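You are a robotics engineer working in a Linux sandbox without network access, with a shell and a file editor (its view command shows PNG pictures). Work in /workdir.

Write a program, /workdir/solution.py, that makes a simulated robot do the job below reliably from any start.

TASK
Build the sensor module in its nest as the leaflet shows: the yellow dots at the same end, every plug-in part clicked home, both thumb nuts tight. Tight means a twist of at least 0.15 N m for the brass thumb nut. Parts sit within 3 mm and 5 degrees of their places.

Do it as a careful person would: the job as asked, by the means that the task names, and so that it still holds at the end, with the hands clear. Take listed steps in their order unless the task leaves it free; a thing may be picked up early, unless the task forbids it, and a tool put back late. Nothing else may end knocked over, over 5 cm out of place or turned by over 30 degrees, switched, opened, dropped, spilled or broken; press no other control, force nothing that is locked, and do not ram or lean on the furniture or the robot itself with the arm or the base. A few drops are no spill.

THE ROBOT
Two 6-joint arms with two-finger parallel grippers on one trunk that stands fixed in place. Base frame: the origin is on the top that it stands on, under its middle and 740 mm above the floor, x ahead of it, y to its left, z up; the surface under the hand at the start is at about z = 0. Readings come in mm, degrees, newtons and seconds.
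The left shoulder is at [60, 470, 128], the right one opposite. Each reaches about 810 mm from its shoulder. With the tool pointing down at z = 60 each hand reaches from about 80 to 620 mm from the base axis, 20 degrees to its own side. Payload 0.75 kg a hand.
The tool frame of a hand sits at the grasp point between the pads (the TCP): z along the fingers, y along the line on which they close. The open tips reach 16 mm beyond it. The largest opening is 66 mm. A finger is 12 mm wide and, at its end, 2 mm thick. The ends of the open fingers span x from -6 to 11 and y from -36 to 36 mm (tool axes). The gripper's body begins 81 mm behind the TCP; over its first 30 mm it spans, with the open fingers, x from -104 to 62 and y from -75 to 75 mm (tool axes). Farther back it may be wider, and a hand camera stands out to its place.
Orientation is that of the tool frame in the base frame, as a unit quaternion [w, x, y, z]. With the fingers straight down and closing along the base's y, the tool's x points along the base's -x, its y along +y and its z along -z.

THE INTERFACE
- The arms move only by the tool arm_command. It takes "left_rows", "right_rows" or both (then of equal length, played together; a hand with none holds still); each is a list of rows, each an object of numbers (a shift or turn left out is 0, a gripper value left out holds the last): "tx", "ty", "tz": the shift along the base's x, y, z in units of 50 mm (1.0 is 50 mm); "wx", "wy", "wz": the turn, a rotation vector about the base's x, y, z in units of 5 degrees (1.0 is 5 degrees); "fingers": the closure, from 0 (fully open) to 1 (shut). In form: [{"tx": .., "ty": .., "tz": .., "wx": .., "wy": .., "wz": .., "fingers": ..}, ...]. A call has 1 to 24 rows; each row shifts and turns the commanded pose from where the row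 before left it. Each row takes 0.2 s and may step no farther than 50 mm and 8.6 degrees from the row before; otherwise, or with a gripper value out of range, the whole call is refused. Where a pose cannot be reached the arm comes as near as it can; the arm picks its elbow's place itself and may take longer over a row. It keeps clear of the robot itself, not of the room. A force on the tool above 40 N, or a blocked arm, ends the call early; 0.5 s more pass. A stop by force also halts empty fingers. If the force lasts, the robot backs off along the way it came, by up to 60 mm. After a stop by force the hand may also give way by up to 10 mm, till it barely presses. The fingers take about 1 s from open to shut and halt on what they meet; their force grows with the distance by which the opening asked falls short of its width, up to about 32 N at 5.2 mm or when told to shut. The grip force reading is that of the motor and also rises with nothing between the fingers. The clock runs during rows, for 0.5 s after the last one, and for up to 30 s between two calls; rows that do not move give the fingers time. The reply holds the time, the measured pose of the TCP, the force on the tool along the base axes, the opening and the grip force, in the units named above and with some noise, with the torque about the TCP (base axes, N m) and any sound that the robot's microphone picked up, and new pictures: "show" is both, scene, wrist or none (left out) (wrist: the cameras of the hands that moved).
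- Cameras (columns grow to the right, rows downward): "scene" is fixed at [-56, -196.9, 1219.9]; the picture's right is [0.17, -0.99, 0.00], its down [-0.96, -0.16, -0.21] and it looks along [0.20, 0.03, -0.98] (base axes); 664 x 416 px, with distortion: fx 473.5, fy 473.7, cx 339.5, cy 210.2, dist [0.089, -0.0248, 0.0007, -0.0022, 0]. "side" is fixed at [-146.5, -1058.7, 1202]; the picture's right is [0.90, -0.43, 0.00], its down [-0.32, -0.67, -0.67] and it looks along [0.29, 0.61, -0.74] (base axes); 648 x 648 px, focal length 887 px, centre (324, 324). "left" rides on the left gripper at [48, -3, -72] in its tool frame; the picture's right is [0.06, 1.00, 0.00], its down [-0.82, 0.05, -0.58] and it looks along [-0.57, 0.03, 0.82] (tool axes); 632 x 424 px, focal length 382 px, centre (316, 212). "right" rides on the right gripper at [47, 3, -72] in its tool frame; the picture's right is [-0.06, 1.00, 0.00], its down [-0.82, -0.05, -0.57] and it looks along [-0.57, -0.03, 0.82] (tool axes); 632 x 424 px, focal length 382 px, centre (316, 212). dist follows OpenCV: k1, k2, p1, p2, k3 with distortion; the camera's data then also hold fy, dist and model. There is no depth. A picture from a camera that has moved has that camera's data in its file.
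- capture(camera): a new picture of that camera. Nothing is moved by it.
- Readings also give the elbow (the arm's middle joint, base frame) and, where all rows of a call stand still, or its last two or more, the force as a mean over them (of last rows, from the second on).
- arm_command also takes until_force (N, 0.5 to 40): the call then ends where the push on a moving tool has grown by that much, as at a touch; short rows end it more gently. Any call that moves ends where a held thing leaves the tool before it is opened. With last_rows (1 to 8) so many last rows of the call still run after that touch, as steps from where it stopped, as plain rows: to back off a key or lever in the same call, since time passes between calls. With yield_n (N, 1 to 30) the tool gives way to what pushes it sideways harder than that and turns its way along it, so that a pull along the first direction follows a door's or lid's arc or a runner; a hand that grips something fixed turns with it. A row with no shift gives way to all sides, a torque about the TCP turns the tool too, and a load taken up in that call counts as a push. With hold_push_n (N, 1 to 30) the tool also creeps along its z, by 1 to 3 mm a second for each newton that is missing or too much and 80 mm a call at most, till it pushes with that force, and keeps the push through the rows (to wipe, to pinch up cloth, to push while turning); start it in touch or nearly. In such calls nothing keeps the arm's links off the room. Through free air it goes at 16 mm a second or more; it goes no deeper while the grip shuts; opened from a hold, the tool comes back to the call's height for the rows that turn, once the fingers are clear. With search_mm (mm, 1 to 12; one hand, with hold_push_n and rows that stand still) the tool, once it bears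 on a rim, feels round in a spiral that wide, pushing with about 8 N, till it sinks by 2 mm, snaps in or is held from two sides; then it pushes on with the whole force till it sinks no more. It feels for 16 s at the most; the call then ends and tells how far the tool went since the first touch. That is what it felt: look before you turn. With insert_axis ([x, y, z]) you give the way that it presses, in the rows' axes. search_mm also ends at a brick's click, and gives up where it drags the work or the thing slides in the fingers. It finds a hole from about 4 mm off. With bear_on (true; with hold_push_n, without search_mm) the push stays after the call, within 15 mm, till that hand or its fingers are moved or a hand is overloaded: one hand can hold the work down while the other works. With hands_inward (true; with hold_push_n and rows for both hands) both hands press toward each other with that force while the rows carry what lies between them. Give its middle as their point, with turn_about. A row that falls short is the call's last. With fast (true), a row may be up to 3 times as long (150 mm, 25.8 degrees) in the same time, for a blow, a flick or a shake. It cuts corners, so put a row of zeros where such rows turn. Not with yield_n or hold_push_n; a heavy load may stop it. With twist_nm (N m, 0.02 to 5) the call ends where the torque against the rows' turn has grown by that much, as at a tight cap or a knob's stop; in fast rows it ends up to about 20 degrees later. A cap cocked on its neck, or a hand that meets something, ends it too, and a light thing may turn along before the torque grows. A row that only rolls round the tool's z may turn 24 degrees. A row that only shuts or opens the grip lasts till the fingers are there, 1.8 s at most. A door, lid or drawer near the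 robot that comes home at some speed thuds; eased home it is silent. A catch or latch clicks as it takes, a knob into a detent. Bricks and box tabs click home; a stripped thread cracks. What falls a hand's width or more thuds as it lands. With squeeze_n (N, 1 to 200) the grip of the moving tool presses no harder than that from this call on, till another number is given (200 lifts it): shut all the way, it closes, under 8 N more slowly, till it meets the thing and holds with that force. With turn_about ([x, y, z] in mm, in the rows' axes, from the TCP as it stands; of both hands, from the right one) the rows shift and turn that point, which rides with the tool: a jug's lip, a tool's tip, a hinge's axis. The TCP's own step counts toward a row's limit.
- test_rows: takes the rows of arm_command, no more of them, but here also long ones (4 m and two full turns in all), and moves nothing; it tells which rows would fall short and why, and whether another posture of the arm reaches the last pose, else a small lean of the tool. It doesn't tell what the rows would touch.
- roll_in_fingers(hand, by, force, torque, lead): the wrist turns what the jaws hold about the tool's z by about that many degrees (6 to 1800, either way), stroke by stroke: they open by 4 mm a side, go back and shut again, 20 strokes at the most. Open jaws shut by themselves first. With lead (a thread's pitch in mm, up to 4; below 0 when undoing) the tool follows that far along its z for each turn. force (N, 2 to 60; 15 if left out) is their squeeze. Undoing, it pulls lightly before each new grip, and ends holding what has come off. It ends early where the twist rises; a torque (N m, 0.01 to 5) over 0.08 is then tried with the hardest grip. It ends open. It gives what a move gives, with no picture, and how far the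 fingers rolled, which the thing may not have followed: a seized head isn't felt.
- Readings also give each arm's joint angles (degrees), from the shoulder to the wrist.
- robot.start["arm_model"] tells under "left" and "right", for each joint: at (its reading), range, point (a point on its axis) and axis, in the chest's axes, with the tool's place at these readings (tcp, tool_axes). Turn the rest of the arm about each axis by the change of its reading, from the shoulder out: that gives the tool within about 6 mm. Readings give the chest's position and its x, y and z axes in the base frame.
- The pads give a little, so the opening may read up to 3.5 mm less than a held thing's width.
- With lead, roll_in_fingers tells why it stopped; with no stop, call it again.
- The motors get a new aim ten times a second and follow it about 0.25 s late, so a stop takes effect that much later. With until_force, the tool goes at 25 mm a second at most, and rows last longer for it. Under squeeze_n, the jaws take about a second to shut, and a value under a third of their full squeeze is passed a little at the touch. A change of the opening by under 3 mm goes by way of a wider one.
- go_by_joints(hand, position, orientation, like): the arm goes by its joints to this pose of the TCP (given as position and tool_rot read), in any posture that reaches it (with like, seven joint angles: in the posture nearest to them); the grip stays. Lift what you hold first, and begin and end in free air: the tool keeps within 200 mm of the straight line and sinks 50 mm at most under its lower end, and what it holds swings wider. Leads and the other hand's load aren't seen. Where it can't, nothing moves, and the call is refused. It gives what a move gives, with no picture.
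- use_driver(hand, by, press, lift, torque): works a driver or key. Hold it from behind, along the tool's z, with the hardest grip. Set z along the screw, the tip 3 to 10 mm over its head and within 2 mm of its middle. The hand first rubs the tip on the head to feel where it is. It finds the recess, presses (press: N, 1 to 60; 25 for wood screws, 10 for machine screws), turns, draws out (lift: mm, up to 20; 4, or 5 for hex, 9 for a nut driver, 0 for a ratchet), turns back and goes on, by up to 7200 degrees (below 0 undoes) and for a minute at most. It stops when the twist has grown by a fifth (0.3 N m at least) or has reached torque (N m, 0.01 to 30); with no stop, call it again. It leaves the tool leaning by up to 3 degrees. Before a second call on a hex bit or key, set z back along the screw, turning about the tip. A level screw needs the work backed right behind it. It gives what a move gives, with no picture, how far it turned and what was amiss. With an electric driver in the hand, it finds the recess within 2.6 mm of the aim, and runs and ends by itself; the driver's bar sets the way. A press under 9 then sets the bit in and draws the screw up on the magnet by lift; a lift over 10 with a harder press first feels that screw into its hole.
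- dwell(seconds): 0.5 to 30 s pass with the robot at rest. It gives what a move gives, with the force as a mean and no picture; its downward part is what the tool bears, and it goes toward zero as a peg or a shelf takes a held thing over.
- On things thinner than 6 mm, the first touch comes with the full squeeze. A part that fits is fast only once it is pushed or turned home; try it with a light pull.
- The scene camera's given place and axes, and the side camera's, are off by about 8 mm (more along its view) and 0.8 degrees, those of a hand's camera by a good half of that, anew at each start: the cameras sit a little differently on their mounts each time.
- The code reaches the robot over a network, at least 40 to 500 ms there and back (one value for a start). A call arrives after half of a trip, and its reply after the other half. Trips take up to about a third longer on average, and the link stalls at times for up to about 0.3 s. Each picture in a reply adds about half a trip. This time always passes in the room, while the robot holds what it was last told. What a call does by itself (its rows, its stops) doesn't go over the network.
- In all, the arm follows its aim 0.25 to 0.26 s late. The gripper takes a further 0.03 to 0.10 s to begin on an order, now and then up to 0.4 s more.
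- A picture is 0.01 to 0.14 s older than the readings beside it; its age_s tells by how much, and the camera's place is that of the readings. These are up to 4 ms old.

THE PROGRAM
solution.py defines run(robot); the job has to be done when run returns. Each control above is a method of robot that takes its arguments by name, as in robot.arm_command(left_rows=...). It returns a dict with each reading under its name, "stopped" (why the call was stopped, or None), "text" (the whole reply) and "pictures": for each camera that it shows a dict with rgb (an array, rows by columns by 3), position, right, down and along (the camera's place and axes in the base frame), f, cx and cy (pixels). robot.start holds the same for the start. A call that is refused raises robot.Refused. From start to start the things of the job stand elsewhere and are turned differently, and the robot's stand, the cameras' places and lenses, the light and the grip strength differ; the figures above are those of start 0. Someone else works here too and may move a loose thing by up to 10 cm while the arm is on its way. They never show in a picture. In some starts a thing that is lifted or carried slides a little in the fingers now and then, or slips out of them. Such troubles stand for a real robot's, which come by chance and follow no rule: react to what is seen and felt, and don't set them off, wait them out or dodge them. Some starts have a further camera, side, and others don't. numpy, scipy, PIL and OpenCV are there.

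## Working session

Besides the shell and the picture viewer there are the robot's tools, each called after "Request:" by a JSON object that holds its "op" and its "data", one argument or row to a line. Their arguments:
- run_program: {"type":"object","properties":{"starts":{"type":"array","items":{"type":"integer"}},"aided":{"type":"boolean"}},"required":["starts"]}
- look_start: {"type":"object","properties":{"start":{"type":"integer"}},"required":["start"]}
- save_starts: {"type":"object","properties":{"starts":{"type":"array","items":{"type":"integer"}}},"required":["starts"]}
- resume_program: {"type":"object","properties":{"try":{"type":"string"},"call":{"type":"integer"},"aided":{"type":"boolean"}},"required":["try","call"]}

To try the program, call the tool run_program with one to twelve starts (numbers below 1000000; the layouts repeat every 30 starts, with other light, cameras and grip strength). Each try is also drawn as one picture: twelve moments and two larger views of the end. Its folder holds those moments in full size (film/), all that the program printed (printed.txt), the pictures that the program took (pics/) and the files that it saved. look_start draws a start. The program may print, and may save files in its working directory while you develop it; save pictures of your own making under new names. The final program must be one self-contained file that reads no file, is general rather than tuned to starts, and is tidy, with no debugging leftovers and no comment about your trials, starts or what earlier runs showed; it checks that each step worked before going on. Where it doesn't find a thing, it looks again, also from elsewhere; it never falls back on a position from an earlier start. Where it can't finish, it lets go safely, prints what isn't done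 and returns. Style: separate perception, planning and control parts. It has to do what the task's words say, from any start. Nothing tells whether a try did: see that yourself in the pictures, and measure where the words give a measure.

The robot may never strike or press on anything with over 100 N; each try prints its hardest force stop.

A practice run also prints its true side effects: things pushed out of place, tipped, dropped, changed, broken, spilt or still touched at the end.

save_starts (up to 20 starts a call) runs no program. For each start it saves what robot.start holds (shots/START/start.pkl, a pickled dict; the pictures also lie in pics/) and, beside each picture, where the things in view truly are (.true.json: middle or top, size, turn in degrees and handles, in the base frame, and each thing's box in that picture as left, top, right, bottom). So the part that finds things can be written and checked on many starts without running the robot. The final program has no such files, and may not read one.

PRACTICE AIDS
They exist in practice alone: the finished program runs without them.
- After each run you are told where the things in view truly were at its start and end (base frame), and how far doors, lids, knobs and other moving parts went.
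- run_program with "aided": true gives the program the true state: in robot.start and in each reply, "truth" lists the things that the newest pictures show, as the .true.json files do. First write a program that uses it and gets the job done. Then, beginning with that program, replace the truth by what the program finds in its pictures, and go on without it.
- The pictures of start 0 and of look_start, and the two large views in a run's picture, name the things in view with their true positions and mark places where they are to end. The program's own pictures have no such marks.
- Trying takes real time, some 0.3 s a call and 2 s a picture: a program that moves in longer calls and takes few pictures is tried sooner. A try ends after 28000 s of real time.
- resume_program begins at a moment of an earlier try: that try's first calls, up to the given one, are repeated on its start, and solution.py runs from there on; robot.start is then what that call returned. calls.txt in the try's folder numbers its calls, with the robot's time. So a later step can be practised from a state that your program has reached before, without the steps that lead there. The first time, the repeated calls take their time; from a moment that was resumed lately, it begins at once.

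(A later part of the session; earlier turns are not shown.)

```bash
cd /workdir; cat src/d2_clearance.py src/d3_grasps.py src/c6_bench.py
```

```text
# =============================================================================
# Planning: room for the hand
# =============================================================================

def face_points(a, b, c, gap):
    """A grid of points on the parallelogram with the corner a and its neighbours b and c."""
    a, b, c = np.array([a, b, c], float)
    u, v = (np.linspace(0, 1, int(norm(end - a) / gap) + 2) for end in (b, c))
    return (a + u[:, None, None] * (b - a) + v[:, None] * (c - a)).reshape(-1, 3)


PASSING_HEIGHT = 105.0
BODY_POINTS = np.concatenate([
    face_points((-104, -32, -86), (-104, 32, -86), (-30, -32, -84), 15),
    face_points((-104, -32, -110), (-104, 32, -110), (-100, -32, -135), 20),
    face_points((-30, -76, -81), (-30, 76, -81), (36, -76, -81), 20),
    face_points((61, -18, -62), (61, 18, -62), (34, -18, -81), 12),
    face_points((70, -18, -78), (70, 18, -78), (60, -18, -108), 14),
    face_points((-45, -45, -200), (-45, 45, -200), (45, -45, -200), 45)])


@functools.lru_cache(maxsize=None)
def finger_points(width, opening):
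    """Points on the fingers in all places between two openings, in the tool frame."""
    points = []
    for side, back in itertools.product((1, -1), (0, 3, 7, 12, 18, 26, 36, 50, 66)):
        inner, outer = finger_corners(width, side, back), finger_corners(opening, side, back)
        points.append(face_points(inner[0], inner[2], outer[1], 3.5 + back / 6))
    return np.concatenate(points)


class Terrain:
    """How high things stand over each square millimetre, as they are and widened by some margins."""

    MARGINS = (0, 2, 4, 7, 11, 16)
    TALL = 255

    def __init__(self, things, unknown=None):
        heights = np.zeros((AREA_HIGH - AREA_LOW).astype(int), np.uint8)
        hulls = [apply(thing.frame, hull) for thing in things for hull in thing.solid.hulls]
        for hull in sorted(hulls, key=lambda hull: hull[:, 2].max()):
            corners = np.round(4 * (hull[:, :2] - AREA_LOW)[:, ::-1]).astype(np.int32)
            cv2.fillConvexPoly(heights, cv2.convexHull(corners), round(min(hull[:, 2].max(), self.TALL)), shift=2)
        if unknown is not None:
            heights = np.maximum(heights, cv2.resize(unknown, heights.shape[::-1], interpolation=cv2.INTER_NEAREST))
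        layers = [heights]
        for more in np.diff(self.MARGINS):
            layers.append(cv2.dilate(layers[-1], cv2.getStructuringElement(cv2.MORPH_ELLIPSE, (2 * more + 1,) * 2)))
        self.layers = np.array(layers)

    def heights(self, points):
        """The heights under points, one row for each margin."""
        cells = (points[:, :2] - AREA_LOW + 0.5).astype(int).clip(0, np.array(self.layers.shape[1:]) - 1)
        heights = self.layers[:, cells[:, 0], cells[:, 1]].astype(float)
        heights[heights == self.TALL] = np.inf
        return heights

    def margin(self, points):
        """The widest margin by which all the points clear everything; below zero if they don't."""
        clear = int((self.heights(points) <= points[:, 2]).all(1).sum())
        return self.MARGINS[clear - 1] if clear else -1

    def room(self, tool, width, opening):
        """The margin that the hand has at a pose."""
        body = self.margin(apply(tool, BODY_POINTS) - 6 * Z) - 4
        return min(self.margin(apply(tool, finger_points(width, opening))), 2 * body)


def arm_points(kinematics, joints, carried):
    """Points on the underside of the forearm, the hand and what it carries."""
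    elbow, wrist, _, tool = kinematics.chain(joints)
    fingers = finger_points(OPEN, OPEN)[::6]
    return np.vstack([np.linspace(elbow, wrist, 10) - 40 * Z, apply(tool, np.vstack([BODY_POINTS, fingers, carried]))])


def leeway(kinematics, joints, terrain, carried):
    """The margin that the arm and its load have in a posture."""
    load = apply(kinematics.forward(joints), carried) - kinematics.shoulder
    if (np.hypot(load[:, 0], load[:, 1]) < 105).any():
        return -1
    return terrain.margin(arm_points(kinematics, joints, carried) - 10 * Z)


def drawn_back(kinematics, joints, radius, height):
    """A posture with the same waist and roll, but with the hand upright, high and no farther out than `radius`."""
    reach = np.clip(norm((kinematics.forward(joints)[:3, 3] - kinematics.shoulder)[:2]), min(radius, 300), radius)
    posture = kinematics.solve(pose(kinematics.shoulder * [1, 1, 0] + [reach, 0, height], tool_down()))
    posture[[0, 5]] = joints[[0, 5]]
    return posture


def route(kinematics, begin, end, terrain, carried):
    """A path of joint angles between two raised postures that keeps clear of everything."""
    @functools.lru_cache(maxsize=None)
    def margin(first, last):
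        count = int(np.abs(np.subtract(last, first)) @ [0.5, 0.5, 0.5, 0.2, 0.2, 0.2]) + 2
        return min(leeway(kinematics, joints, terrain, carried) for joints in np.linspace(first, last, count + 1)[1:])

    def paths():
        yield [end]
        for radius, height in ((480, 180), (380, 200), (300, 230), (220, 280)):
            first, last = (drawn_back(kinematics, joints, radius, height) for joints in (begin, end))
            yield from ([last, end], [first, end], [first, last, end])
            for roll in (begin[5], end[5], -90.0, 90.0):
                yield [first, np.r_[first[:5], roll], np.r_[last[:5], roll], last, end]

    most = min(leeway(kinematics, joints, terrain, carried) for joints in (begin, end))
    for needed in (min(most, 11), min(most, 2)):
        for path in paths():
            if all(margin(tuple(a), tuple(b)) >= max(needed, 0) for a, b in zip([begin, *path], path)):
                return path
    raise Setback("there is no free way for the hand")


def overhead(kinematics, tool, carried, least=0.0):
    """A posture above a pose: so high that the fingers and their load pass over the module, if that can be reached."""
    lowest = apply(tool, np.vstack([finger_points(OPEN, OPEN), carried]))[:, 2].min()
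    for lift in np.linspace(max(PASSING_HEIGHT - lowest, least), 0, 12):
        joints = kinematics.solve(shifted(tool, Z * lift), reserve=0.3 * (lift > 0))
        if joints is not None:
            return joints
    raise Setback(f"{tool[:3, 3].round()} is out of reach")


def viewpoint(arm, target, distance, terrain, spin=None, azimuth=None, carried=np.zeros((0, 3))):
    """A posture from which the hand's camera looks steeply at a place, or None.

    `spin` is the roll that the wrist should have, `azimuth` the direction in which the camera should look.
    """
    kinematics, options = arm.kinematics, []
    sight = unit([-0.4, 0, 1])
    bearing = heading(target - kinematics.shoulder)
    for roll, lean in itertools.product(range(-150, 180, 30), range(-30, 60, 10)):
        rotation = tool_down(bearing, lean) @ turn(Z * roll)
        tool = pose(target - rotation @ (arm.mount[:3, 3] + distance * sight), rotation)
        slant, joints = angle_between(rotation @ sight, -Z), kinematics.solve(tool)
        if joints is not None and slant < 42:
            cost = (abs(slant - 24) / 10) ** 2 + abs(lean) / 30
            cost += np.abs(joints - arm.joints)[3:].max() / 60 if spin is None else abs(roll - spin) / 20
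            cost += 0 if azimuth is None else abs(wrapped(heading(rotation @ sight) - azimuth)) / 15
            options.append((cost, joints))
    for _, joints in sorted(options, key=lambda option: option[0]):
        if terrain.margin(arm_points(kinematics, joints, carried) - 20 * Z) >= 16:
            return joints
    return None
# =============================================================================
# Planning: grasps, and regrasps by way of the bench
# =============================================================================

def endwise(length):
    return [(axis, length, (0, 0, length / 2)) for axis in (Z, -Z)]


NUT_WIDTH = 24.0
FLAT = ("fuse", *CARD_COLOURS)
# for each kind: the axis along which the fingers close, the width there and the point between the pads
GRIPS = {"board": [(axis, 29.0, (-9.5, 0, PCB + 5.9)) for axis in (Y, -Y)], "cover": [(Y, 57.2, (0, 0, 42))],
         "spacer": [(Y, 12.0, (0, 0, 8.6)), *endwise(SPACER_HEIGHT)],
         "nut": [(Y, NUT_WIDTH, (0, 0, 12)), *endwise(16.0)],
         "plug": [(Y, 28.0, (0, 0, 16)), (X, 13.0, (0, 0, 16)), *endwise(23.0)],
         "relay": [(Y, 28.0, (0, 0, 21)), (X, 13.9, (0, 0, 21)), *endwise(31.0)],
         "fuse": [(Y, 26.0, (0, 0, 17)), (X, 8.7, (0, 0, 17)), *endwise(25.0)],
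         **{kind: [(Y, 27.7, (0, 0, 22)), (X, 6.7, (0, 0, 25)), *endwise(31.0)] for kind in CARD_COLOURS}}
ANGLES = np.array([base + more for base in (0, 90, 180, 270) for more in (-48, -30, -20, -10, 0, 10, 20, 30, -42, -36, 36)])
MARGIN_COST = {0: 7.0, 2: 2.5, 4: 1.0, 6: 0.7, 7: 0.4, 11: 0.1, 14: 0.0, 16: 0.0}


@dataclass
class Hold:
    """A way for an arm to hold a part that has a given pose."""
    arm: object
    key: tuple
    tool: np.ndarray
    width: float
    opening: float
    cost: float


@functools.lru_cache(maxsize=None)
def grasps(kind):
    """All poses of the tool in a part's frame, each with its name and the width that it grips."""
    found = []
    for (number, (axis, width, point)), angle in itertools.product(enumerate(GRIPS[kind]), ANGLES):
        along = turn(axis * angle) @ -(X if axis[2] else Z)
        rotation = np.stack([np.cross(axis, along), axis, along], 1)
        found.append(((number, angle), pose(point - rotation @ PAD, rotation), width))
    return found


def likenesses(kind, frame):
    """The poses of a part that can't be told from this one."""
    if kind == "board":
        return [frame]
    if kind not in ROUND:
        return [frame, frame @ flat_pose(0, 0, 0, 180)]
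    level = frame @ flat_pose(0, 0, 0, heading(frame[2, :2]))
    frames = [level @ flat_pose(0, 0, 0, yaw) for yaw in range(0, 360, 20 if abs(frame[2, 2]) > 0.9 else 180)]
    if kind == "spacer":
        frames += [other @ pose(Z * SPACER_HEIGHT, turn(Y * 180)) for other in frames]
    return frames


def nearest_likeness(kind, goal, frame):
    """Of the poses that look like the goal, the one turned most like the frame."""
    best = max(likenesses(kind, goal), key=lambda other: np.sum(other[:3, :3] * frame[:3, :3]))
    return best @ flat_pose(0, 0, 0, heading(frame[:3, 0] @ best[:3, :3])) if kind in ROUND else best


def pinched(kind, hold, grasp):
    """A part's pose in the tool frame after the closing fingers have centred it."""
    axis, _, point = map(np.array, GRIPS[kind][hold.key[1]])
    across = grasp[1, :3]
    face = across * ([1, 1, 0] if kind in ROUND and not axis[2] else np.abs(axis))
    return pose(apply(grasp, point) * [1, 0, 1], grasp[:3, :3] @ swing(face, across)) @ pose(-point)


def rising(tool):
    """The direction nearest to the vertical in which the open fingers can leave a part."""
    return unit(Z - tool[:3, 1] * tool[2, 1])


def assess(arm, tool, width, terrain):
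    """The best opening for a grasp and how awkward that grasp is, or None if it can't be made."""
    postures = []
    for height in (0, 32):
        postures.append(arm.kinematics.solve(shifted(tool, rising(tool) * height)))
        if postures[-1] is None:
            return None
    options = []
    for spare, doubt in ((14, 0.0), (7, 0.8)):
        opening = min(width + spare, OPEN)
        room = terrain.room(tool, width, opening)
        if room >= 0:
            options.append((MARGIN_COST[room] + doubt, opening))
        if room >= 7:
            break
    if not options:
        return None
    cost, opening = min(options)
    strain = max(1 - min(map(arm.kinematics.room, postures)) / 12, 0) + max(48 - postures[0][2], 0) / 15
    return opening, cost + 2 * strain + (angle_between(tool[:3, 2], -Z) / 25) ** 2


def seating_cost(arm, tool, thing):
    """What makes a hold poor for putting a part in: a stretched arm, a slanting view, a nut seen from the module."""
    sight = -tool[:3, :3] @ arm.mount[:3, 3]
    turned_away = thing.kind == "nut" and (1 + unit(sight[:2]) @ thing.frame[:2, 0])
    stretch = max(50 - arm.kinematics.solve(tool)[2], 0)
    return stretch / 4 + max(angle_between(sight, -Z) - 55, 0) / 3 + turned_away


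def settled(tool, width, terrain):
    """A grasp raised just so far that the fingertips stay off what the part rests on."""
    tips = apply(tool, finger_points(width, width + 7))
    tips = tips[tips[:, 2] < tips[:, 2].min() + 6]
    return shifted(tool, Z * np.clip((terrain.heights(tips)[0] + 1.0 - tips[:, 2]).max(), 0, 50))


def holds(arms, thing, terrain, seated=False):
    """The best hold of each arm for each grasp of a part; when seated, only grasps that can put it in."""
    most_tilt = 32 if seated and thing.kind not in FLAT else 51
    best = {}
    for frame in likenesses(thing.kind, thing.frame):
        for name, grasp, width in grasps(thing.kind):
            tool = frame @ grasp
            if -tool[2, 2] < np.cos(np.radians(most_tilt)) or abs(tool[2, 1]) > 0.7 or (seated and not grasp[1, 1]):
                continue
            raised = settled(tool, width, terrain)
            lift = raised[2, 3] - tool[2, 3]
            if lift > (1.0 if seated else 6.0 if thing.kind in ROUND else 5.0):
                continue
            for arm in arms:
                verdict, key = assess(arm, raised, width, terrain), (arm.side, *name)
                if verdict:
                    cost = verdict[1] + 0.1 * lift + 2 * abs(grasp[2, 1]) + (seating_cost(arm, raised, thing) if seated else 0)
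                    if key not in best or cost < best[key].cost:
                        best[key] = Hold(arm, key, raised, width, verdict[0], cost)
    return best


def screwing_pose(arms, nut, outward):
    """An arm and the upright pose of its tool from which it can turn a seated nut both ways."""
    options = []
    for arm, yaw in itertools.product(arms, (0, 180)):
        tool = pose(nut * [1, 1, 0] + Z * (NUT_SEAT + 24.5), turn(Z * (heading(outward) + yaw)) @ turn(X * 180))
        joints = arm.kinematics.solve(tool)
        if joints is not None and abs(joints[5]) < 135:
            options.append((yaw / 180 + 2 * max(1 - arm.kinematics.room(joints) / 12, 0) + 0.5 * arms.index(arm), arm, tool))
    if not options:
        raise Setback("no hand can turn the nut")
    return min(options, key=lambda option: option[0])[1:]


def link(takes, gives):
    """The cheapest pair of holds with the same grasp: cost, hold to take and hold to give."""
    pairs = [(takes[key].cost + gives[key].cost, takes[key], gives[key]) for key in takes if key in gives]
    return min(pairs, key=lambda pair: pair[0], default=(np.inf, None, None))


@dataclass
class Move:
    """One carry of a part: how it is taken, how it is let go, and its pose then."""
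    take: Hold
    give: Hold
    goal: np.ndarray
    final: bool


def plan_move(arms, kind, takes, seat, terrain, spots, straight=True):
    """The next carry on a part's way to its seat: straight there, or to the bench for a better grasp."""
    seats = holds(arms, Thing(kind, seat), terrain, seated=True)
    cost, take, give = link(takes, seats) if straight else (np.inf, None, None)
    plans = [(cost, Move(take, give, seat, True))]
    stages = []
    turns = [entry for entry in resting_turns(kind) if entry[2] < 3]
    for level, rests in enumerate((turns[:1], turns[1:]) if kind not in LARGE else (turns[:1],)):
        if min(plan[0] for plan in plans) < 5 + 14 * level + 4 * (kind == "fuse"):
            break
        for (rotation, period, _), spot in itertools.product(rests, spots):
            for yaw in range(0, 360 if kind == "board" else period, 30):
                frame = resting(kind, turn(Z * yaw) @ rotation, *spot, 0.0)
                if terrain.heights(spanned(Thing(kind, frame)))[3].max() == 0:
                    gives = holds(arms, Thing(kind, frame), terrain)
                    stages.append((link(gives, seats)[0] + 4, gives, frame))
        useful = sorted(stages, key=lambda stage: stage[0])[:30]
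        for rest, gives, frame in stages:
            rest = min([rest] + [link(gives, onward)[0] + 4 + later for later, onward, _ in useful])
            cost, take, give = link(takes, gives)
            plans.append((cost + (rest if straight else min(rest, 50)), Move(take, give, frame, False)))
    cost, move = min(plans, key=lambda plan: plan[0])
    if not np.isfinite(cost):
        raise Setback(f"no grasp brings the {kind} to its place")
    return move


def spanned(thing):
    """Points all over a thing's underside."""
    low, high = thing.solid.low, thing.solid.high
    return np.vstack([thing.corners, apply(thing.frame, face_points(low, [high[0], *low[1:]], [low[0], high[1], low[2]], 8))])


def free_spots(bench, terrain, count=4):
    """Bare places on the bench, with the most room around them, that lie apart from each other."""
    step = int(Mosaic.CELL)
    bare = ndimage.binary_closing(bench.bare, np.ones((3, 3))) & (terrain.layers[0, ::step, ::step] == 0)
    room = ndimage.distance_transform_edt(bare) * step
    places = np.stack(np.indices(room.shape), -1) * step + AREA_LOW
    reaches = np.array([np.linalg.norm(places - shoulder[:2], axis=2) for shoulder in bench.shoulders])
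    room[(reaches.min(0) < 250) | (reaches.min(0) > 540) | (places[..., 0] < 60) | (places[..., 0] > 480)] = 0
    spots = []
    for number in range(count):
        liking = np.minimum(room, 70) - 0.02 * np.abs(reaches.min(0) - 380)
        liking -= 0.5 * (reaches.max(0) - 560).clip(0) if number < 2 else 0.1 * (reaches[0] - 480).clip(0)
        cell = np.unravel_index(np.where(room > 28, liking, -np.inf).argmax(), room.shape)
        if room[cell] > 28:
            spots.append(places[cell])
            room[np.linalg.norm(places - places[cell], axis=2) < 110] = 0
    return spots


@dataclass
class Seat:
    """Where a part belongs: its pose on the thing that takes it, and how far above that they first meet.

    For a nut it also counts the strokes made so far, and how often its twist has stopped the hand.
    """
    kind: str
    on: str
    frame: np.ndarray
    entry: float
    strokes: int = 0
    stops: int = 0


def leaflet_steps():
    """The seats in the leaflet's order; of two like parts, the one that is harder to get at comes first."""
    sockets = {kind: [Seat(kind, "board", pose((x, 0, SOCKET_TOP - NOSE)), NOSE) for other, x, *_ in SOCKETS if other == kind]
               for kind, *_ in SOCKETS}
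    return [*(Seat("spacer", "housing", pose((x, y, HOUSING_TOP)), POST_TOP - HOUSING_TOP) for x, y in POSTS),
            Seat("board", "housing", pose(Z * (HOUSING_TOP + SPACER_HEIGHT)), POST_TOP - HOUSING_TOP - SPACER_HEIGHT),
            *(sockets[kind][0] for kind in (*CARD_COLOURS, "relay")), *sockets["fuse"][::-1], *sockets["plug"],
            Seat("cover", "housing", pose(Z * HOUSING_TOP), STUD_TOP - HOUSING_TOP),
            *(Seat("nut", "module", flat_pose(x, 0, THREAD_TOP, 180 * (x < 0)), STUD_TOP - THREAD_TOP) for x in STUDS)]
# =============================================================================
# Perception: what is known of the bench
# =============================================================================

class Bench:
    """The fixtures, the loose things and those that are built in already."""

    def __init__(self, arms):
        self.shoulders = [arm.kinematics.shoulder * [1, 1, 0] for arm in arms]
        self.fixtures = [Thing("mast", np.eye(4))] + [Thing("arm base", pose(place)) for place in self.shoulders]
        self.loose, self.built = [], []
        self.bare = self.clutter = None

    @property
    def things(self):
        return self.fixtures + self.built + self.loose

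    @property
    def large(self):
        return self.fixtures + self.built + [thing for thing in self.loose if thing.kind in LARGE]

    def without(self, *some):
        return [thing for thing in self.things if not any(thing is other for other in some)]

    def of_kind(self, kind):
        return [thing for thing in self.loose if thing.kind == kind]

    def built_in(self, kind):
        return next((thing for thing in self.built if thing.kind == kind), None)

    def replace(self, kind, things):
        self.loose = [thing for thing in self.loose if thing.kind != kind] + things

    def note_large(self, kind, views):
        known = [thing for thing in self.large if thing.kind != kind]
        spread = (15, 15, 8, 8, 8, 5) if kind == "board" else (15, 15, 2, 0.5, 0.5, 5)
        fit, view = find_large(kind, views, known, spread)
        if fit.support > 0.3:
            self.replace(kind, [Thing(kind, fit.frame if kind == "board" else levelled(fit.frame))])

    def note_ground(self, views):
        """Finds the leaflet, the bare parts of the bench and dark things that have no model."""
        ground = Mosaic(views, 0)
        leaflet = find_leaflet(ground, self.large)
        self.fixtures += [leaflet] if leaflet else []
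        self.bare = ground.share["bench"] > 0.6
        dark = ground.share["dark"] > 0.7
        for thing in self.large:
            dark[ground.under(thing, 30)] = False
        self.clutter = 16 * ndimage.binary_opening(dark, np.ones((2, 2))).astype(np.uint8)

    def note_parts(self, views):
        """Takes in the small parts that the views show, unless they are known from a better view."""
        order = list(KINDS_OF_COLOUR)
        sightings = [(view, blob) for view in views for blob in find_blobs(view, self.large)
                     if min(norm(blob.place - place) for place in self.shoulders) < 700]
        for view, blob in sorted(sightings, key=lambda pair: (order.index(pair[1].colour), pair[1].range)):
            sight = view.eye + np.outer(view.depth(blob.place) + np.arange(-24, 25, 4), view.rays(blob.pixels.mean(0)))
            near = [thing for thing in self.loose if thing.kind not in LARGE and thing.distance(sight).min() < 6]
            stale = [thing for thing in near if thing.kind in KINDS_OF_COLOUR[blob.colour] and blob.range < 0.8 * thing.seen_from]
            if len(stale) < len(near) and not stale:
                continue
            thing = identify(view, blob, self.without(*stale))
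            if thing.doubt < 0.45:
                self.loose = [other for other in self.loose if other not in stale] + [thing]
```

```bash
cd /workdir; cat dev/harness.py dev/spy.py dev/lg.py; cat dev/off.py dev/rec.py | head -80
```

```text
# ---- development harness (not part of the final program)
import pickle,time,os,sys,traceback
np.set_printoptions(suppress=True,linewidth=200,precision=2)
LOG=open('log.txt','w')
def say(*a): print(*a,file=LOG,flush=True)
class Tap:
    def __init__(s,robot,n=0): s._r=robot;s.start=robot.start;s.Refused=robot.Refused;s.n=n;s.last=robot.start
    def __getstate__(s): return {'n':s.n}
    def __setstate__(s,d): s.__dict__.update(d)
    def __getattr__(s,n):
        if n.startswith('_'): raise AttributeError(n)
        f=getattr(s._r,n)
        def g(**k):
            s.n+=1;o=f(**k);s.last=o;side=k.get('hand') or k.get('camera') or ('left' if 'left_rows' in k else 'right')
            if side not in('left','right'): side='left'
            rows=k.get(side+'_rows',[]);extra=' '.join(l for l in o['text'].split('\n') if l and not any(l.startswith(p) for p in('left joints allow','right joints allow','clock','left_','right_','chest','Pict','pict','truth')))[:260]
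            say(f"#{s.n} t{o['clock']:.1f} {n[:6]} {side[0]} r{len(rows)}",{a:b for a,b in k.items() if a not in('left_rows','right_rows','show','hand','position','orientation','like','camera')} or '',np.array(o[side+'_position']).round(1),'w',o[side+'_width'],'F',np.array(o[side+'_contact_force']).round(0),*(['Mz',o[side+'_moment'][2]] if abs(o[side+'_moment'][2])>0 and len(rows)>20 and 'fingers' in rows[0] and len(rows[0])==1 else []),o['stopped'] or '',extra)
            if o.get('pictures'):
                os.makedirs('shots',exist_ok=True);pickle.dump({**o,'pictures':{c:{**p,'rgb':cv2.imencode('.png',p['rgb'])[1]} for c,p in o['pictures'].items()}},open(f'shots/{s.n}.pkl','wb'))
            return o
        return g
NPIC=[0]
def snap(view,things,tag,others=()):
    im=cv2.resize(np.ascontiguousarray(view.rgb.clip(0,255).astype(np.uint8)[...,::-1]),None,fx=2,fy=2,interpolation=cv2.INTER_CUBIC)
    for k,t in enumerate(things):
        for u,v in (outline(view,t,[o for o in list(others)+list(things) if o is not t]).pixels+.5)*2-.5: cv2.circle(im,(int(round(u*4)),int(round(v*4))),5,[(255,0,255),(0,255,255),(0,0,255)][k%3],-1,cv2.LINE_AA,2)
    NPIC[0]+=1;name=f'v{NPIC[0]:03d}_{tag}.jpg'.replace(' ','_');cv2.imwrite(name,np.ascontiguousarray(im[::-1,::-1]),[1,85]);return name
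def fmt(F): return f"{F[:3,3].round(1)} tilt{angle_between(F[:3,2],Z):.1f} yaw{heading(F[:3,0]):.1f}"
class Pk(pickle.Pickler):
    def persistent_id(s,o): return o.__name__ if isinstance(o,type) and globals().get(o.__name__) is o and o.__module__==Tap.__module__ else None
class Un(pickle.Unpickler):
    def persistent_load(s,n): return globals()[n]
def checkpoint(job,tag):
    Pk(open(f'ck_{job.robot.n}.pkl','wb')).dump(job);say('CHECKPOINT',job.robot.n,tag)
def restore(robot,path):
    job=Un(open(path,'rb')).load();tap=job.robot;tap._r=robot;tap.start=tap.last=robot.start;tap.Refused=robot.Refused;return job
def true(job,kind,near):
    T=[t for t in job.robot.last.get('truth',[]) if kind.split()[0] in t['name'] and 'rest' not in t['name'] and 'kit' not in t['name']]
    if T: t=min(T,key=lambda t:norm(np.array(t['centre'])-near));say('  TRUE',t['centre'],'tilt',t['tilt'],'yaw',t['yaw'],t['foot_top_z'])
import resource
T0=time.time();JOB=[None];LIMIT=[4];TILT=[0]
def _spy():
    g=globals();ft=g['fit_thing']
    def note(tag,view,thing,f,others,pv):
        d=difference(inverse(pv)@f.frame@inverse(thing.frame)@pv,np.eye(4));name=snap(view,[Thing(thing.kind,f.frame)],tag+'_'+thing.kind,[o for o in others if o is not thing])
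        say('  fit',tag,thing.kind,f'sup{f.support:.2f} n{f.count}',d.round(1),name)
        pickle.dump(dict(n=JOB[0].robot.n,frame=view.frame,thing=(thing.kind,thing.frame,thing.light),others=[(o.kind,o.frame) for o in others if o is not thing],result=f.frame,pivot=pv),open('shots/'+name[:4]+'.fit','wb'))
    def fit_thing(view,thing,spread,others=(),pivot=None,reaches=(12,6,4)):
        f=ft(view,thing,spread,others,pivot,reaches);caller=sys._getframe(1).f_code.co_name
        if caller not in('identify','locate','refit','fit_in_hand'): note(caller,view,thing,f,others,pose(thing.middle) if pivot is None else pivot)
        if caller=='confirm': true(JOB[0],thing.kind,thing.middle)
        return f
    g['fit_thing']=fit_thing;rf=g['refit'];ih=g['fit_in_hand']
    def refit(view,thing,others):
        f=rf(view,thing,others);note('refit',view,thing,f,others,pose(thing.middle));return f
    def fit_in_hand(shot,thing,others):
        f=ih(shot,thing,others);note('hand',shot.view() if thing.kind in LARGE else shot.grip_view(),thing,f,others,shot.tool@pose(PAD));return f
    fo=Imprint.follow
    def follow(s,shot):
        M,l=fo(s,shot);d=difference(inverse(pose(PAD))@M@pose(PAD),np.eye(4));say(f'  follow l{l:.2f}',*([] if norm(d)<.01 else ['MOVED' if norm(d)>1.2 else '',d[[0,2,4]].round(1)]));return M,l
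    Imprint.follow=follow;li=g['lean_in_socket']
    def lean_in_socket(view,thing,others):
        f,a=li(view,thing,others);say(f'  LEAN {a:.1f}');true(JOB[0],thing.kind,thing.middle);return f,a
    g['lean_in_socket']=lean_in_socket
    g['refit']=refit;g['fit_in_hand']=fit_in_hand;st=Arm.step
    def step(s,target,*a,**k): st(s,target,*a,**k);say('     miss',difference(s.tool,target))
    Arm.step=step;pm=g['plan_move'];tr=Arm.trace;HOME=[np.eye(4)]
    def trace(s,stations,**k): tr(s,stations,**k);say('     miss',difference(s.tool,HOME[0]),'H')
    Arm.trace=trace;en=Fitter.enter
    def enter(s,arm,home,seat):
        if TILT[0] and seat.on=='board': pv=s.bench.built_in('board').frame@seat.frame;TILT[0]*=-1;home=pv@pose(rotation=turn(Y*TILT[0]))@inverse(pv)@home
        HOME[0]=home;r=en(s,arm,home,seat);say('  ENTER',r,difference(arm.tool,home)[:3].round(1));return r
    Fitter.enter=enter
    def plan_move(*a,**k):
        t=time.process_time();m=pm(*a,**k);say('  plan',m.take.key[0],*map(int,m.take.key[1:]),'final' if m.final else fmt(m.goal),f'cost{m.take.cost:.1f}+{m.give.cost:.1f} open{m.take.opening:.0f},{m.give.opening:.0f} tilt{angle_between(m.take.tool[:3,2],-Z):.0f},{angle_between(m.give.tool[:3,2],-Z):.0f} cpu{time.process_time()-t:.1f}');return m
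    g['plan_move']=plan_move;fi=Job.fill;fd=Job.find;ins=Job.inspect;rc=Job.recover
    def fill(s,seat): JOB[0]=s;checkpoint(s,seat.kind);say('=====',seat.kind,f"t{s.robot.last['clock']:.0f} cpu{time.process_time():.0f} real{time.time()-T0:.0f} rss{resource.getrusage(0).ru_maxrss>>10}");NS[1]=0;fi(s,seat)
    def inspect(s,thing):
        r=ins(s,thing);a=s.active
        name=snap(a.shot().view(),[t for t in s.bench.loose if t.kind!='tray' and norm(t.middle-thing.middle)<200],'inspect_'+thing.kind)
        say('  inspected',thing.kind,r and (fmt(r.frame),round(r.doubt,2)),'was',thing.middle.round(),name);true(s,thing.kind,thing.middle);return r
    NS=[0,0]
    def recover(s,seat):
        say('SETBACK',sys.exc_info()[1]);NS[0]+=1;NS[1]+=1
        rc(s,seat)
        if NS[0]>LIMIT[0]: raise RuntimeError('too many setbacks')
        if NS[1]>=3: raise LookupError('skip')
    Job.fill=fill;Job.inspect=inspect;Job.recover=recover
_spy()
import sys,re
# lg.py run from_regex nlines [skip-th match]
L=open(f'/workdir/runs/{sys.argv[1]}/log.txt').read().split('\n');idx=[i for i,l in enumerate(L) if re.search(sys.argv[2],l)];i=idx[int(sys.argv[4]) if len(sys.argv)>4 else 0];out=[]
for l in L[i:]:
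    l=re.sub(r'\s+',' ',l).replace('np.int64','').replace('arm_co ','').replace('[ ','[').replace(' ]',']').strip()
    if l.startswith('miss') and out: out[-1]+=' m'+' '.join(f'{float(x):.1f}' for x in l[6:-1].split()[:3]);continue
    if l.startswith(('File','~','^')) or not l: continue
    out.append(re.sub(r' v(\d+)_\S+jpg',r' v\1',l)[:230])
print('\n'.join(out[:int(sys.argv[3])]))
from lib import *
import os,re,json
_c=os.getcwd();os.chdir('/tmp');exec(open('/workdir/dev/harness.py').read());os.chdir(_c)
def job(run,n=None):
    ck=sorted(int(f[3:-4]) for f in os.listdir(f'/workdir/runs/{run}') if f.startswith('ck_'));return Un(open(f'/workdir/runs/{run}/ck_{n or ck[-1]}.pkl','rb')).load()
def shots(run,m):
    "call number -> Shot"
    W={int(a):float(b) for a,b in re.findall(r'^#(\d+) .*? w ([\d.]+) F',open(f'/workdir/runs/{run}/log.txt').read(),re.M)};out={}
    for f in sorted(glob.glob(f'/workdir/runs/{run}/pics/*_left.json')+glob.glob(f'/workdir/runs/{run}/pics/*_right.json')):
        n,side=os.path.basename(f)[:-5].split('_');n=int(n);out[n]=(f,side,W.get(n,66))
    return out
def load(m,entry):
    f,side,w=entry;p=json.load(open(f));p=p.get('camera',p);a=m.arms[side=='right'];p['rgb']=cv2.imread(f[:-5]+'.png')[...,::-1].copy()
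    for k,al in (('f','focal'),): 
        if k not in p: p[k]=p[al]
    return Shot(a,p,a.kinematics.solve(camera_frame(p)@inverse(a.given_mount),-5),w)
def _ss(s,d): s.__dict__.update(d);s.solid=d.get('solid') or SHAPES[s.kind]
Thing.__setstate__=_ss
from off import *
_J={}
def J(run):
    if run not in _J: _J[run]=job(run)
    return _J[run]
def records(run,tag,kind=''):
    "fit records of a run: (name, rec)"
    out=[]
    for f in sorted(glob.glob(f'/workdir/runs/{run}/v*_{tag}_{kind}*.jpg')):
        p=f'/workdir/runs/{run}/shots/'+os.path.basename(f)[:4]+'.fit'
        if os.path.exists(p): r=pickle.load(open(p,'rb'));r['run']=run;r['name']=os.path.basename(f)[:4];out.append(r)
    return out
def reply(run,n):
    while not os.path.exists(f'/workdir/runs/{run}/shots/{n}.pkl'): n-=1
    o=pickle.load(open(f'/workdir/runs/{run}/shots/{n}.pkl','rb'))
    for p in o['pictures'].values(): p['rgb']=cv2.imdecode(p['rgb'],1)
    return o
def shot_of(run,n):
    o=reply(run,n);side=list(o['pictures'])[0];a=J(run).arms[side=='right'];a.take(o);s=a.shot();s.truth=o.get('truth',[]);return s
def parts(r):
    s=shot_of(r['run'],r['n']);k,F,l=r['thing'];return s,Thing(k,F,light=l),[Thing(a,b) for a,b in r['others']]
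def over(view,things,others=(),box=(190,165,440,415),z=2):
    im=cv2.resize(np.ascontiguousarray(view.rgb.clip(0,255).astype(np.uint8)[...,::-1]),None,fx=z,fy=z,interpolation=cv2.INTER_CUBIC)
    for k,t in enumerate(things):
        for u,v in (outline(view,t,others).pixels+.5)*z-.5: cv2.circle(im,(int(round(u*4)),int(round(v*4))),4,[(255,0,255),(0,255,255),(0,0,255)][k%3],-1,cv2.LINE_AA,2)
    im=im[::-1,::-1]
    return np.ascontiguousarray(im if box is None else im[int(box[1]*z):int(box[3]*z),int(box[0]*z):int(box[2]*z)])
def sheet(ims,cols,path='/tmp/m.png',labels=None):
    ims=[i.copy() for i in ims]
    for i,l in zip(ims,labels or []): cv2.putText(i,l,(3,14),0,.45,(0,255,255),1,cv2.LINE_AA)
    ims+= [np.zeros_like(ims[0])]*(-len(ims)%cols)
    cv2.imwrite(path,np.vstack([np.hstack(ims[i:i+cols]) for i in range(0,len(ims),cols)]))
```

```bash
cd /workdir; grep -n "SETBACK\|SKIP\|STEP\|step" runs/030_start20/log.txt | head -60; ls runs/030_start20 | head -100 | tr '\n' ' '
```

```text
744:SETBACK the fuse has shifted too far in the fingers
1093:SETBACK the left arm stopped: stopped in row 12 (left hand): the arm was blocked (hand on something outside); the commanded pose is now the measured one
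1118:SETBACK the place of the nut isn't seen
1125:SETBACK the place of the nut isn't seen
1126:SKIP nut skip
calls.txt ck_103.pkl ck_120.pkl ck_163.pkl ck_182.pkl ck_203.pkl ck_231.pkl ck_252.pkl ck_28.pkl ck_390.pkl ck_408.pkl ck_44.pkl ck_442.pkl ck_460.pkl ck_521.pkl ck_61.pkl ck_84.pkl film film.png log.txt pics printed.txt shots solution.py v001_inspect_spacer.jpg v002_refit_spacer.jpg v003_hand_spacer.jpg v004_sight_housing.jpg v005_confirm_spacer.jpg v006_inspect_spacer.jpg v007_refit_spacer.jpg v008_hand_spacer.jpg v009_sight_housing.jpg v010_confirm_spacer.jpg v011_inspect_tray.jpg v012_inspect_spacer.jpg v013_refit_spacer.jpg v014_hand_spacer.jpg v015_sight_housing.jpg v016_sight_housing.jpg v017_confirm_spacer.jpg v018_inspect_spacer.jpg v019_refit_spacer.jpg v020_hand_spacer.jpg v021_sight_housing.jpg v022_confirm_spacer.jpg v023_inspect_board.jpg v024_sight_housing.jpg v025_refit_board.jpg v026_hand_board.jpg v027_hand_board.jpg v028_confirm_board.jpg v029_inspect_tray.jpg v030_inspect_red_card.jpg v031_refit_red_card.jpg v032_hand_red_card.jpg v033_sight_board.jpg v034_sight_board.jpg v035_lean_in_socket_red_card.jpg v036_sight_board.jpg v037_lean_in_socket_red_card.jpg v038_inspect_tray.jpg v039_inspect_blue_card.jpg v040_refit_blue_card.jpg v041_hand_blue_card.jpg v042_sight_board.jpg v043_sight_board.jpg v044_lean_in_socket_blue_card.jpg v045_inspect_tray.jpg v046_inspect_yellow_card.jpg v047_refit_yellow_card.jpg v048_hand_yellow_card.jpg v049_sight_board.jpg v050_sight_board.jpg v051_lean_in_socket_yellow_card.jpg v052_inspect_relay.jpg v053_refit_relay.jpg v054_hand_relay.jpg v055_sight_board.jpg v056_sight_board.jpg v057_lean_in_socket_relay.jpg v058_inspect_tray.jpg v059_inspect_fuse.jpg v060_refit_fuse.jpg v061_hand_fuse.jpg v062_sight_board.jpg v063_sight_board.jpg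 v064_lean_in_socket_fuse.jpg v065_inspect_tray.jpg v066_inspect_fuse.jpg v067_refit_fuse.jpg v068_hand_fuse.jpg v069_refit_fuse.jpg v070_hand_fuse.jpg v071_sight_board.jpg v072_sight_board.jpg v073_sight_board.jpg v074_sight_board.jpg v075_inspect_fuse.jpg v076_refit_fuse.jpg 
```

```bash
cd /workdir; sed -n 660,760p runs/030_start20/log.txt | cut -c1-200 | grep -v "^ *miss"; echo ......; sed -n 1050,1140p runs/030_start20/log.txt | cut -c1-260| grep -v "^ *miss"
```

```text
#312 t631.6 arm_co l r2  [219.6 -90.9  84.2] w 24.8 F [-5. 12.  8.]  
#313 t632.7 arm_co l r2  [219.8 -90.8  84. ] w 24.8 F [ 2. -5. 13.]  
#314 t633.6 arm_co l r2  [220.  -88.2  82.2] w 25.0 F [ 2. -4. 17.]  
#315 t634.6 arm_co l r2  [220.5 -86.5  80.9] w 24.8 F [-1.  5. -4.]  
#316 t635.8 arm_co l r3  [222.  -85.5  82.8] w 24.8 F [  6. -20.  -2.]  
  follow l0.48 MOVED [-1. -1.  0.]
#317 t637.5 arm_co l r2  [221.6 -89.7  85.5] w 24.8 F [-6. 18. -1.]  
#318 t638.5 arm_co l r2  [221.5 -90.3  83.5] w 24.8 F [-1.  5.  4.]  
#319 t639.6 arm_co l r2  [219.2 -90.4  82.8] w 24.8 F [-3. 10. -4.]  
#320 t641.0 arm_co l r4  [219.1 -91.4  76.2] w 24.8 F [ 1. -2.  6.]  
  ENTER True [-0.9 -0.6 -0.3]
#321 t642.0 arm_co l r2  [218.9 -91.6  75.6] w 24.8 F [-2.  7.  8.]  
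#322 t643.0 arm_co l r2  [218.9 -91.5  75.1] w 24.8 F [-5. 10.  9.]  
#323 t644.0 arm_co l r2  [218.8 -91.   74.1] w 24.8 F [-0. -2. 16.]  
#324 t645.0 arm_co l r2  [218.4 -90.6  74.1] w 24.8 F [-2.  2. 17.]  
#325 t645.9 arm_co l r2  [218.2 -89.4  72.7] w 25.0 F [  3. -15.  23.]  
#326 t647.1 arm_co l r3  [218.9 -89.7  73.5] w 24.8 F [ 2. -2.  3.]  
#327 t648.9 arm_co l r6  [219.4 -88.9  91.3] w 24.8 F [ 2. -2. -9.]  
  follow l0.57 MOVED [ 1. -1.  0.]
  fit sight board sup0.41 n418 [-0.3 -2.   0.9 -0.2 -0.1 -0.2] v072_sight_board.jpg
#328 t650.8 arm_co l r2  [219.7 -91.5  87.8] w 24.8 F [-4. 20.  4.]  
#329 t651.9 arm_co l r2  [219.7 -92.4  87.5] w 24.8 F [-3. 19.  6.]  
#330 t652.9 arm_co l r2  [219.7 -92.7  87.3] w 24.8 F [-4. 25.  5.]  
#331 t654.3 arm_co l r4  [220.  -92.4  81.6] w 25.0 F [ 1. 10. 15.]  
#332 t658.9 arm_co l r20  [220.6 -89.8  73.7] w 24.8 F [ 1.  7. 13.]  
  ENTER False [ 3.3  3.6 -2.1]
#333 t659.9 arm_co l r2  [220.5 -89.2  73.2] w 24.8 F [ 0. -3.  2.]  
#334 t660.9 arm_co l r2  [220.1 -89.4  73.2] w 24.8 F [-5. 16. 12.]  
#335 t661.8 arm_co l r2  [220.  -89.3  73.1] w 24.8 F [ 1.  1. 19.]  
#336 t662.8 arm_co l r2  [219.8 -89.2  73. ] w 24.8 F [  4. -14.  25.]  
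#337 t663.8 arm_co l r2  [219.7 -89.1  73. ] w 24.8 F [-1.  1. 23.]  
#338 t665.0 arm_co l r3  [220.2 -89.1  73.6] w 24.8 F [3. 1. 6.]  
#339 t666.8 arm_co l r6  [221.6 -87.8  90.3] w 24.8 F [ 0. -3. -9.]  
  follow l0.42 MOVED [-2.5  1.   6. ]
  fit sight board sup0.43 n381 [-0.8 -2.   0.6 -0.   0.1  0. ] v073_sight_board.jpg
#340 t669.0 arm_co l r2  [220.8 -99.8  93.6] w 24.8 F [-5. 19.  2.]  
#341 t670.0 arm_co l r2  [ 220.5 -100.    93.4] w 24.8 F [-0.  7.  8.]  
#342 t671.0 arm_co l r2  [220.1 -99.2  91.6] w 24.8 F [ 3. -0. 11.]  
#343 t672.4 arm_co l r4  [219.7 -98.1  78.5] w 25.0 F [ 3.  1. 11.]  
  ENTER True [2.1 1.2 0.2]
#344 t673.4 arm_co l r2  [219.7 -96.4  72.6] w 24.8 F [-2.  9.  7.]  
#345 t674.4 arm_co l r2  [219.5 -96.5  72.1] w 24.8 F [  4. -10.  22.]  
#346 t675.4 arm_co l r2  [219.5 -96.7  72.1] w 24.8 F [-1.  3. 20.]  
#347 t676.4 arm_co l r2  [219.4 -96.6  72.1] w 24.8 F [-2.  6. 21.]  
#348 t677.3 arm_co l r2  [219.2 -96.5  72. ] w 24.8 F [  7. -23.  32.]  
#349 t678.5 arm_co l r3  [219.9 -96.4  72.5] w 24.8 F [ 4. -7.  8.]  
#350 t680.5 arm_co l r7  [221.3 -95.2  93. ] w 24.8 F [ 1. -3. -9.]  
  follow l0.36 MOVED [-4. -3. 12.]
  fit sight board sup0.27 n496 [-1.2 -2.   0.4 -0.   0.1 -0.1] v074_sight_board.jpg
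SETBACK the fuse has shifted too far in the fingers
  plan left 0 42 [97.2 25.7  4.4] tilt90.0 yaw30.0 cost4.0+4.0 open40,40 tilt47,48 cpu2.7
#351 t689.9 arm_co l r24  [140.6  12.  102.1] w 24.8 F [  6. -14.  -5.]  
#352 t692.9 arm_co l r12  [123.6  37.   45.8] w 24.8 F [ 1. -2.  5.]  
#353 t694.0 arm_co l r2  [120.8  33.5  32. ] w 25.0 F [-8. 12. 12.]  
#354 t695.0 arm_co l r2  [121.2  32.3  30.1] w 25.0 F [-2. -1. 11.]  
#355 t696.0 arm_co l r2  [120.6  31.5  25.1] w 25.0 F [-2. -4. 14.]  
#356 t697.0 arm_co l r1  [121.4  32.4  22.1] w 39.8 F [-2. -2. 14.]  
#357 t698.8 arm_co l r6  [122.7  35.1  47.3] w 39.8 F [  6. -10.  -9.]  
#358 t702.1 arm_co l r13  [152.5  35.6 152. ] w 65.9 F [ 1. -2. -9.]  
  inspected fuse ('[135.2  46.    4.2] tilt89.9 yaw152.8', 0.24) was [108.  32.   4.] v075_inspect_fuse.jpg
  TRUE [127.0, 42.0, 5.0] tilt 90 yaw 30.0 [0.0, 9.0]
  plan left 0 90 [101.7  21.2   4.4] tilt90.0 yaw60.0 cost0.2+0.2 open40,40 tilt0,0 cpu2.4
#359 t710.4 arm_co l r24  [125.5  38.2 125.1] w 39.8 F [  2. -12.  -1.]  
......
#504 t1080.6 arm_co l r7 {'twist_nm': 0.15} [215.9 -25.6  66.4] w 22.3 F [ 2. -3. -0.] stopped in row 5 (left hand): the torque grew by the amount asked; the commanded pose is now the measured one stopped in row 5 (left hand): the torque grew by the amount ask
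#505 t1083.3 arm_co l r9  [215.8 -25.8  66.5] w 22.4 F [-2.  6.  0.]  
#506 t1086.3 arm_co l r10  [216.  -24.8  66.6] w 22.4 F [ 0. -3.  2.]  
#507 t1087.5 arm_co l r1  [216.1 -25.   66.7] w 30.4 F [-4. 11. -2.]  
#508 t1089.1 arm_co l r5  [217.5 -26.2 122.5] w 30.4 F [ 0. -2. -7.]  
#509 t1089.9 go_by_ l r0  [216.5 -26.4 123.3] w 30.4 F [ 3. -6.  1.]  
#510 t1091.9 arm_co l r7  [216.9 -21.  104.5] w 34.4 F [-2.  1.  2.]  
  fit sight module sup0.41 n391 [ 0.1  1.4 -0.9 -0.1  0.3 -0.4] v111_sight_module.jpg
#511 t1093.1 arm_co l r2  [216.1 -19.8  83.3] w 34.4 F [ 1. -2.  6.]  
#512 t1094.1 arm_co l r2  [217.2 -19.9  81.9] w 34.4 F [-2.  7.  2.]  
#513 t1095.1 arm_co l r2  [217.2 -20.4  64.7] w 34.4 F [ 0. -2.  7.]  
#514 t1096.1 arm_co l r2  [217.  -20.1  63. ] w 34.4 F [ 1. -2.  6.]  
#515 t1098.5 arm_co l r6  [217.7 -22.9  66.3] w 22.4 F [-3. 10.  1.]  
#516 t1099.5 arm_co l r7 {'twist_nm': 0.15} [217.8 -22.9  66.4] w 22.6 F [ 1. -3.  2.] stopped in row 3 (left hand): the torque grew by the amount asked; the commanded pose is now the measured one stopped in row 3 (left hand): the torque grew by the amount ask
#517 t1102.3 arm_co l r9  [217.7 -22.5  66.4] w 22.4 F [-4. 10.  0.]  
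#518 t1105.5 arm_co l r10  [217.3 -24.   68. ] w 22.4 F [ 1. -5.  3.]  
#519 t1106.5 arm_co l r1  [217.1 -23.5  66.6] w 30.4 F [  2. -10.   4.]  
#520 t1108.1 arm_co l r5  [218.6 -24.6 123.6] w 30.4 F [ 1. -2. -7.]  
#521 t1108.9 go_by_ l r0  [219.  -25.2 124.4] w 30.4 F [  4. -13.   5.]  
CHECKPOINT 521 nut
===== nut t1109 cpu96 real2251 rss378
#522 t1111.3 arm_co l r9  [468.8 222.9 155. ] w 66.0 F [ 19. -12.   2.]  
  inspected nut ('[492.4 186.7  -0.1] tilt0.1 yaw0.0', 0.26) was [491. 186.   8.] v112_inspect_nut.jpg
  TRUE [496.0, 184.0, 8.0] tilt 0 yaw -19.0 [0.0, 16.0]
  plan left 0 0 [ 84. -88.   0.] tilt0.0 yaw0.0 cost0.0+0.0 open38,38 tilt0,0 cpu0.7
#523 t1118.0 arm_co l r24  [492.8 187.9  94.9] w 38.0 F [ 2. -2.  5.]  
#524 t1119.0 arm_co l r2  [492.6 188.8  50.5] w 38.0 F [ 1. -2.  6.]  
  fit refit nut sup0.71 n112 [ 0.3 -4.2  1.   8.7  4.6  0.1] v113_refit_nut.jpg
#525 t1120.1 arm_co l r2  [493.9 182.5  44.5] w 38.0 F [-19.  13.  -1.]  
#526 t1121.1 arm_co l r2  [495.4 181.9  44. ] w 38.0 F [-19.  14.  -1.]  
#527 t1122.1 arm_co l r2  [494.  181.8  30.9] w 38.0 F [ 2. -0.  6.]  
#528 t1123.3 arm_co l r1  [493.7 181.7  28.6] w 22.3 F [ 9. -5.  9.]  
#529 t1125.2 arm_co l r6  [493.9 181.4  56.3] w 22.3 F [ 1. -2. -8.]  
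  follow l0.81
  fit hand nut sup0.23 n163 [ 1.4  0.1 -0.1  0.   0.2  0. ] v114_hand_nut.jpg
#530 t1129.0 arm_co l r22  [392.5  39.6 147.7] w 22.3 F [ -6.  15. -11.] stopped in row 12 (left hand): the arm was blocked (hand on something outside); the commanded pose is now the measured one the left wrist leant on something, up to 36 N hardest press of b
SETBACK the left arm stopped: stopped in row 12 (left hand): the arm was blocked (hand on something outside); the commanded pose is now the measured one
#531 t1129.8 arm_co l r1  [389.7  38.9 167.4] w 22.3 F [-16.  24. -10.]  the left wrist leant on something, up to 15 N hardest press of base, trunk or arm so far: 36 N stops so far: 1
#532 t1130.6 go_by_ l r0  [389.8  39.4 169.4] w 22.3 F [ 6. -8.  2.]  hardest press of base, trunk or arm so far: 36 N stops so far: 1
  plan left 0 0 [ 84. -88.   0.] tilt0.0 yaw0.0 cost0.0+0.0 open38,38 tilt10,0 cpu0.7
#533 t1132.8 arm_co l r14  [351.3  -1.1 171.2] w 22.3 F [-2.  1. -0.] stopped in row 5 (left hand): the arm was blocked (hand on something outside); the commanded pose is now the measured one the left wrist leant on something, up to 46 N hardest press of base,
#534 t1133.7 arm_co l r1  [350.1   0.1 191.8] w 22.3 F [-10.  19.  -8.]  the left wrist leant on something, up to 4 N hardest press of base, trunk or arm so far: 46 N stops so far: 2
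#535 t1134.5 go_by_ l r0  [351.3  -0.9 178.4] w 22.3 F [ 15. -26.   4.]  hardest press of base, trunk or arm so far: 46 N stops so far: 2
  plan left 0 0 [ 84. -88.   0.] tilt0.0 yaw0.0 cost0.0+0.0 open38,38 tilt10,0 cpu0.8
#536 t1138.5 arm_co l r13  [ 88.5 -88.3  47.7] w 22.3 F [ 1. -6.  6.]  hardest press of base, trunk or arm so far: 46 N stops so far: 2
#537 t1139.6 arm_co l r2  [ 89.4 -89.4  35.8] w 22.3 F [-1.  6.  9.]  hardest press of base, trunk or arm so far: 46 N stops so far: 2
#538 t1140.6 arm_co l r2  [ 87.5 -90.8  34.4] w 22.4 F [  1. -14.  15.]  hardest press of base, trunk or arm so far: 46 N stops so far: 2
#539 t1141.6 arm_co l r2  [ 87.9 -92.3  34.1] w 22.4 F [ -1. -14.  20.]  hardest press of base, trunk or arm so far: 46 N stops so far: 2
#540 t1142.6 arm_co l r1  [ 90.6 -92.   26.6] w 38.4 F [ 0. -3.  7.]  hardest press of base, trunk or arm so far: 46 N stops so far: 2
#541 t1144.4 arm_co l r6  [ 91.3 -90.7  53.4] w 38.4 F [-0. -2. -9.]  hardest press of base, trunk or arm so far: 46 N stops so far: 2
#542 t1150.0 arm_co l r24  [363.  509.7 292.8] w 38.4 F [14.  1.  6.]  hardest press of base, trunk or arm so far: 46 N stops so far: 2
#543 t1151.3 arm_co l r4  [281.2 575.  301.9] w 38.4 F [12.  5.  7.]  hardest press of base, trunk or arm so far: 46 N stops so far: 2
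#544 t1155.6 arm_co r r18  [  99.  -118.   144.4] w 66.0 F [1. 0. 6.]  hardest press of base, trunk or arm so far: 46 N stops so far: 2
  inspected nut ('[ 87.9 -88.3   0.1] tilt0.1 yaw-0.0', 0.17) was [ 84. -88.   8.] v115_inspect_nut.jpg
  TRUE [90.0, -88.0, 8.0] tilt 0 yaw -134.0 [0.0, 16.0]
  plan right 0 0 final cost0.0+0.4 open38,38 tilt0,0 cpu0.1
#545 t1158.5 arm_co r r8  [ 215.5 -275.1  108.7] w 66.0 F [0. 0. 7.]  hardest press of base, trunk or arm so far: 46 N stops so far: 2
  fit sight module sup0.05 n525 [-0.6 -1.3 -0.  -0.   0.   0. ] v116_sight_module.jpg
SETBACK the place of the nut isn't seen
#546 t1161.0 arm_co r r8  [ 102.6 -121.1  143.3] w 66.0 F [ -1. -12.  -5.]  hardest press of base, trunk or arm so far: 46 N stops so far: 2
  inspected nut ('[ 88.  -88.4   0.1] tilt0.0 yaw-0.0', 0.19) was [ 88. -88.   8.] v117_inspect_nut.jpg
  TRUE [90.0, -88.0, 8.0] tilt 0 yaw -134.0 [0.0, 16.0]
  plan right 0 0 final cost0.0+0.4 open38,38 tilt0,0 cpu0.1
#547 t1163.8 arm_co r r8  [ 216.1 -275.9  108.1] w 66.0 F [-1.  2.  6.]  hardest press of base, trunk or arm so far: 46 N stops so far: 2
  fit sight module sup0.05 n521 [-0.9 -1.5 -0.  -0.   0.   0.1] v118_sight_module.jpg
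SETBACK the place of the nut isn't seen
SKIP nut skip
#548 t1167.9 arm_co r r16  [ 283.9 -575.3  302.3] w 66.0 F [-8.  4. -9.]  hardest press of base, trunk or arm so far: 46 N stops so far: 2
DONE real2348
```

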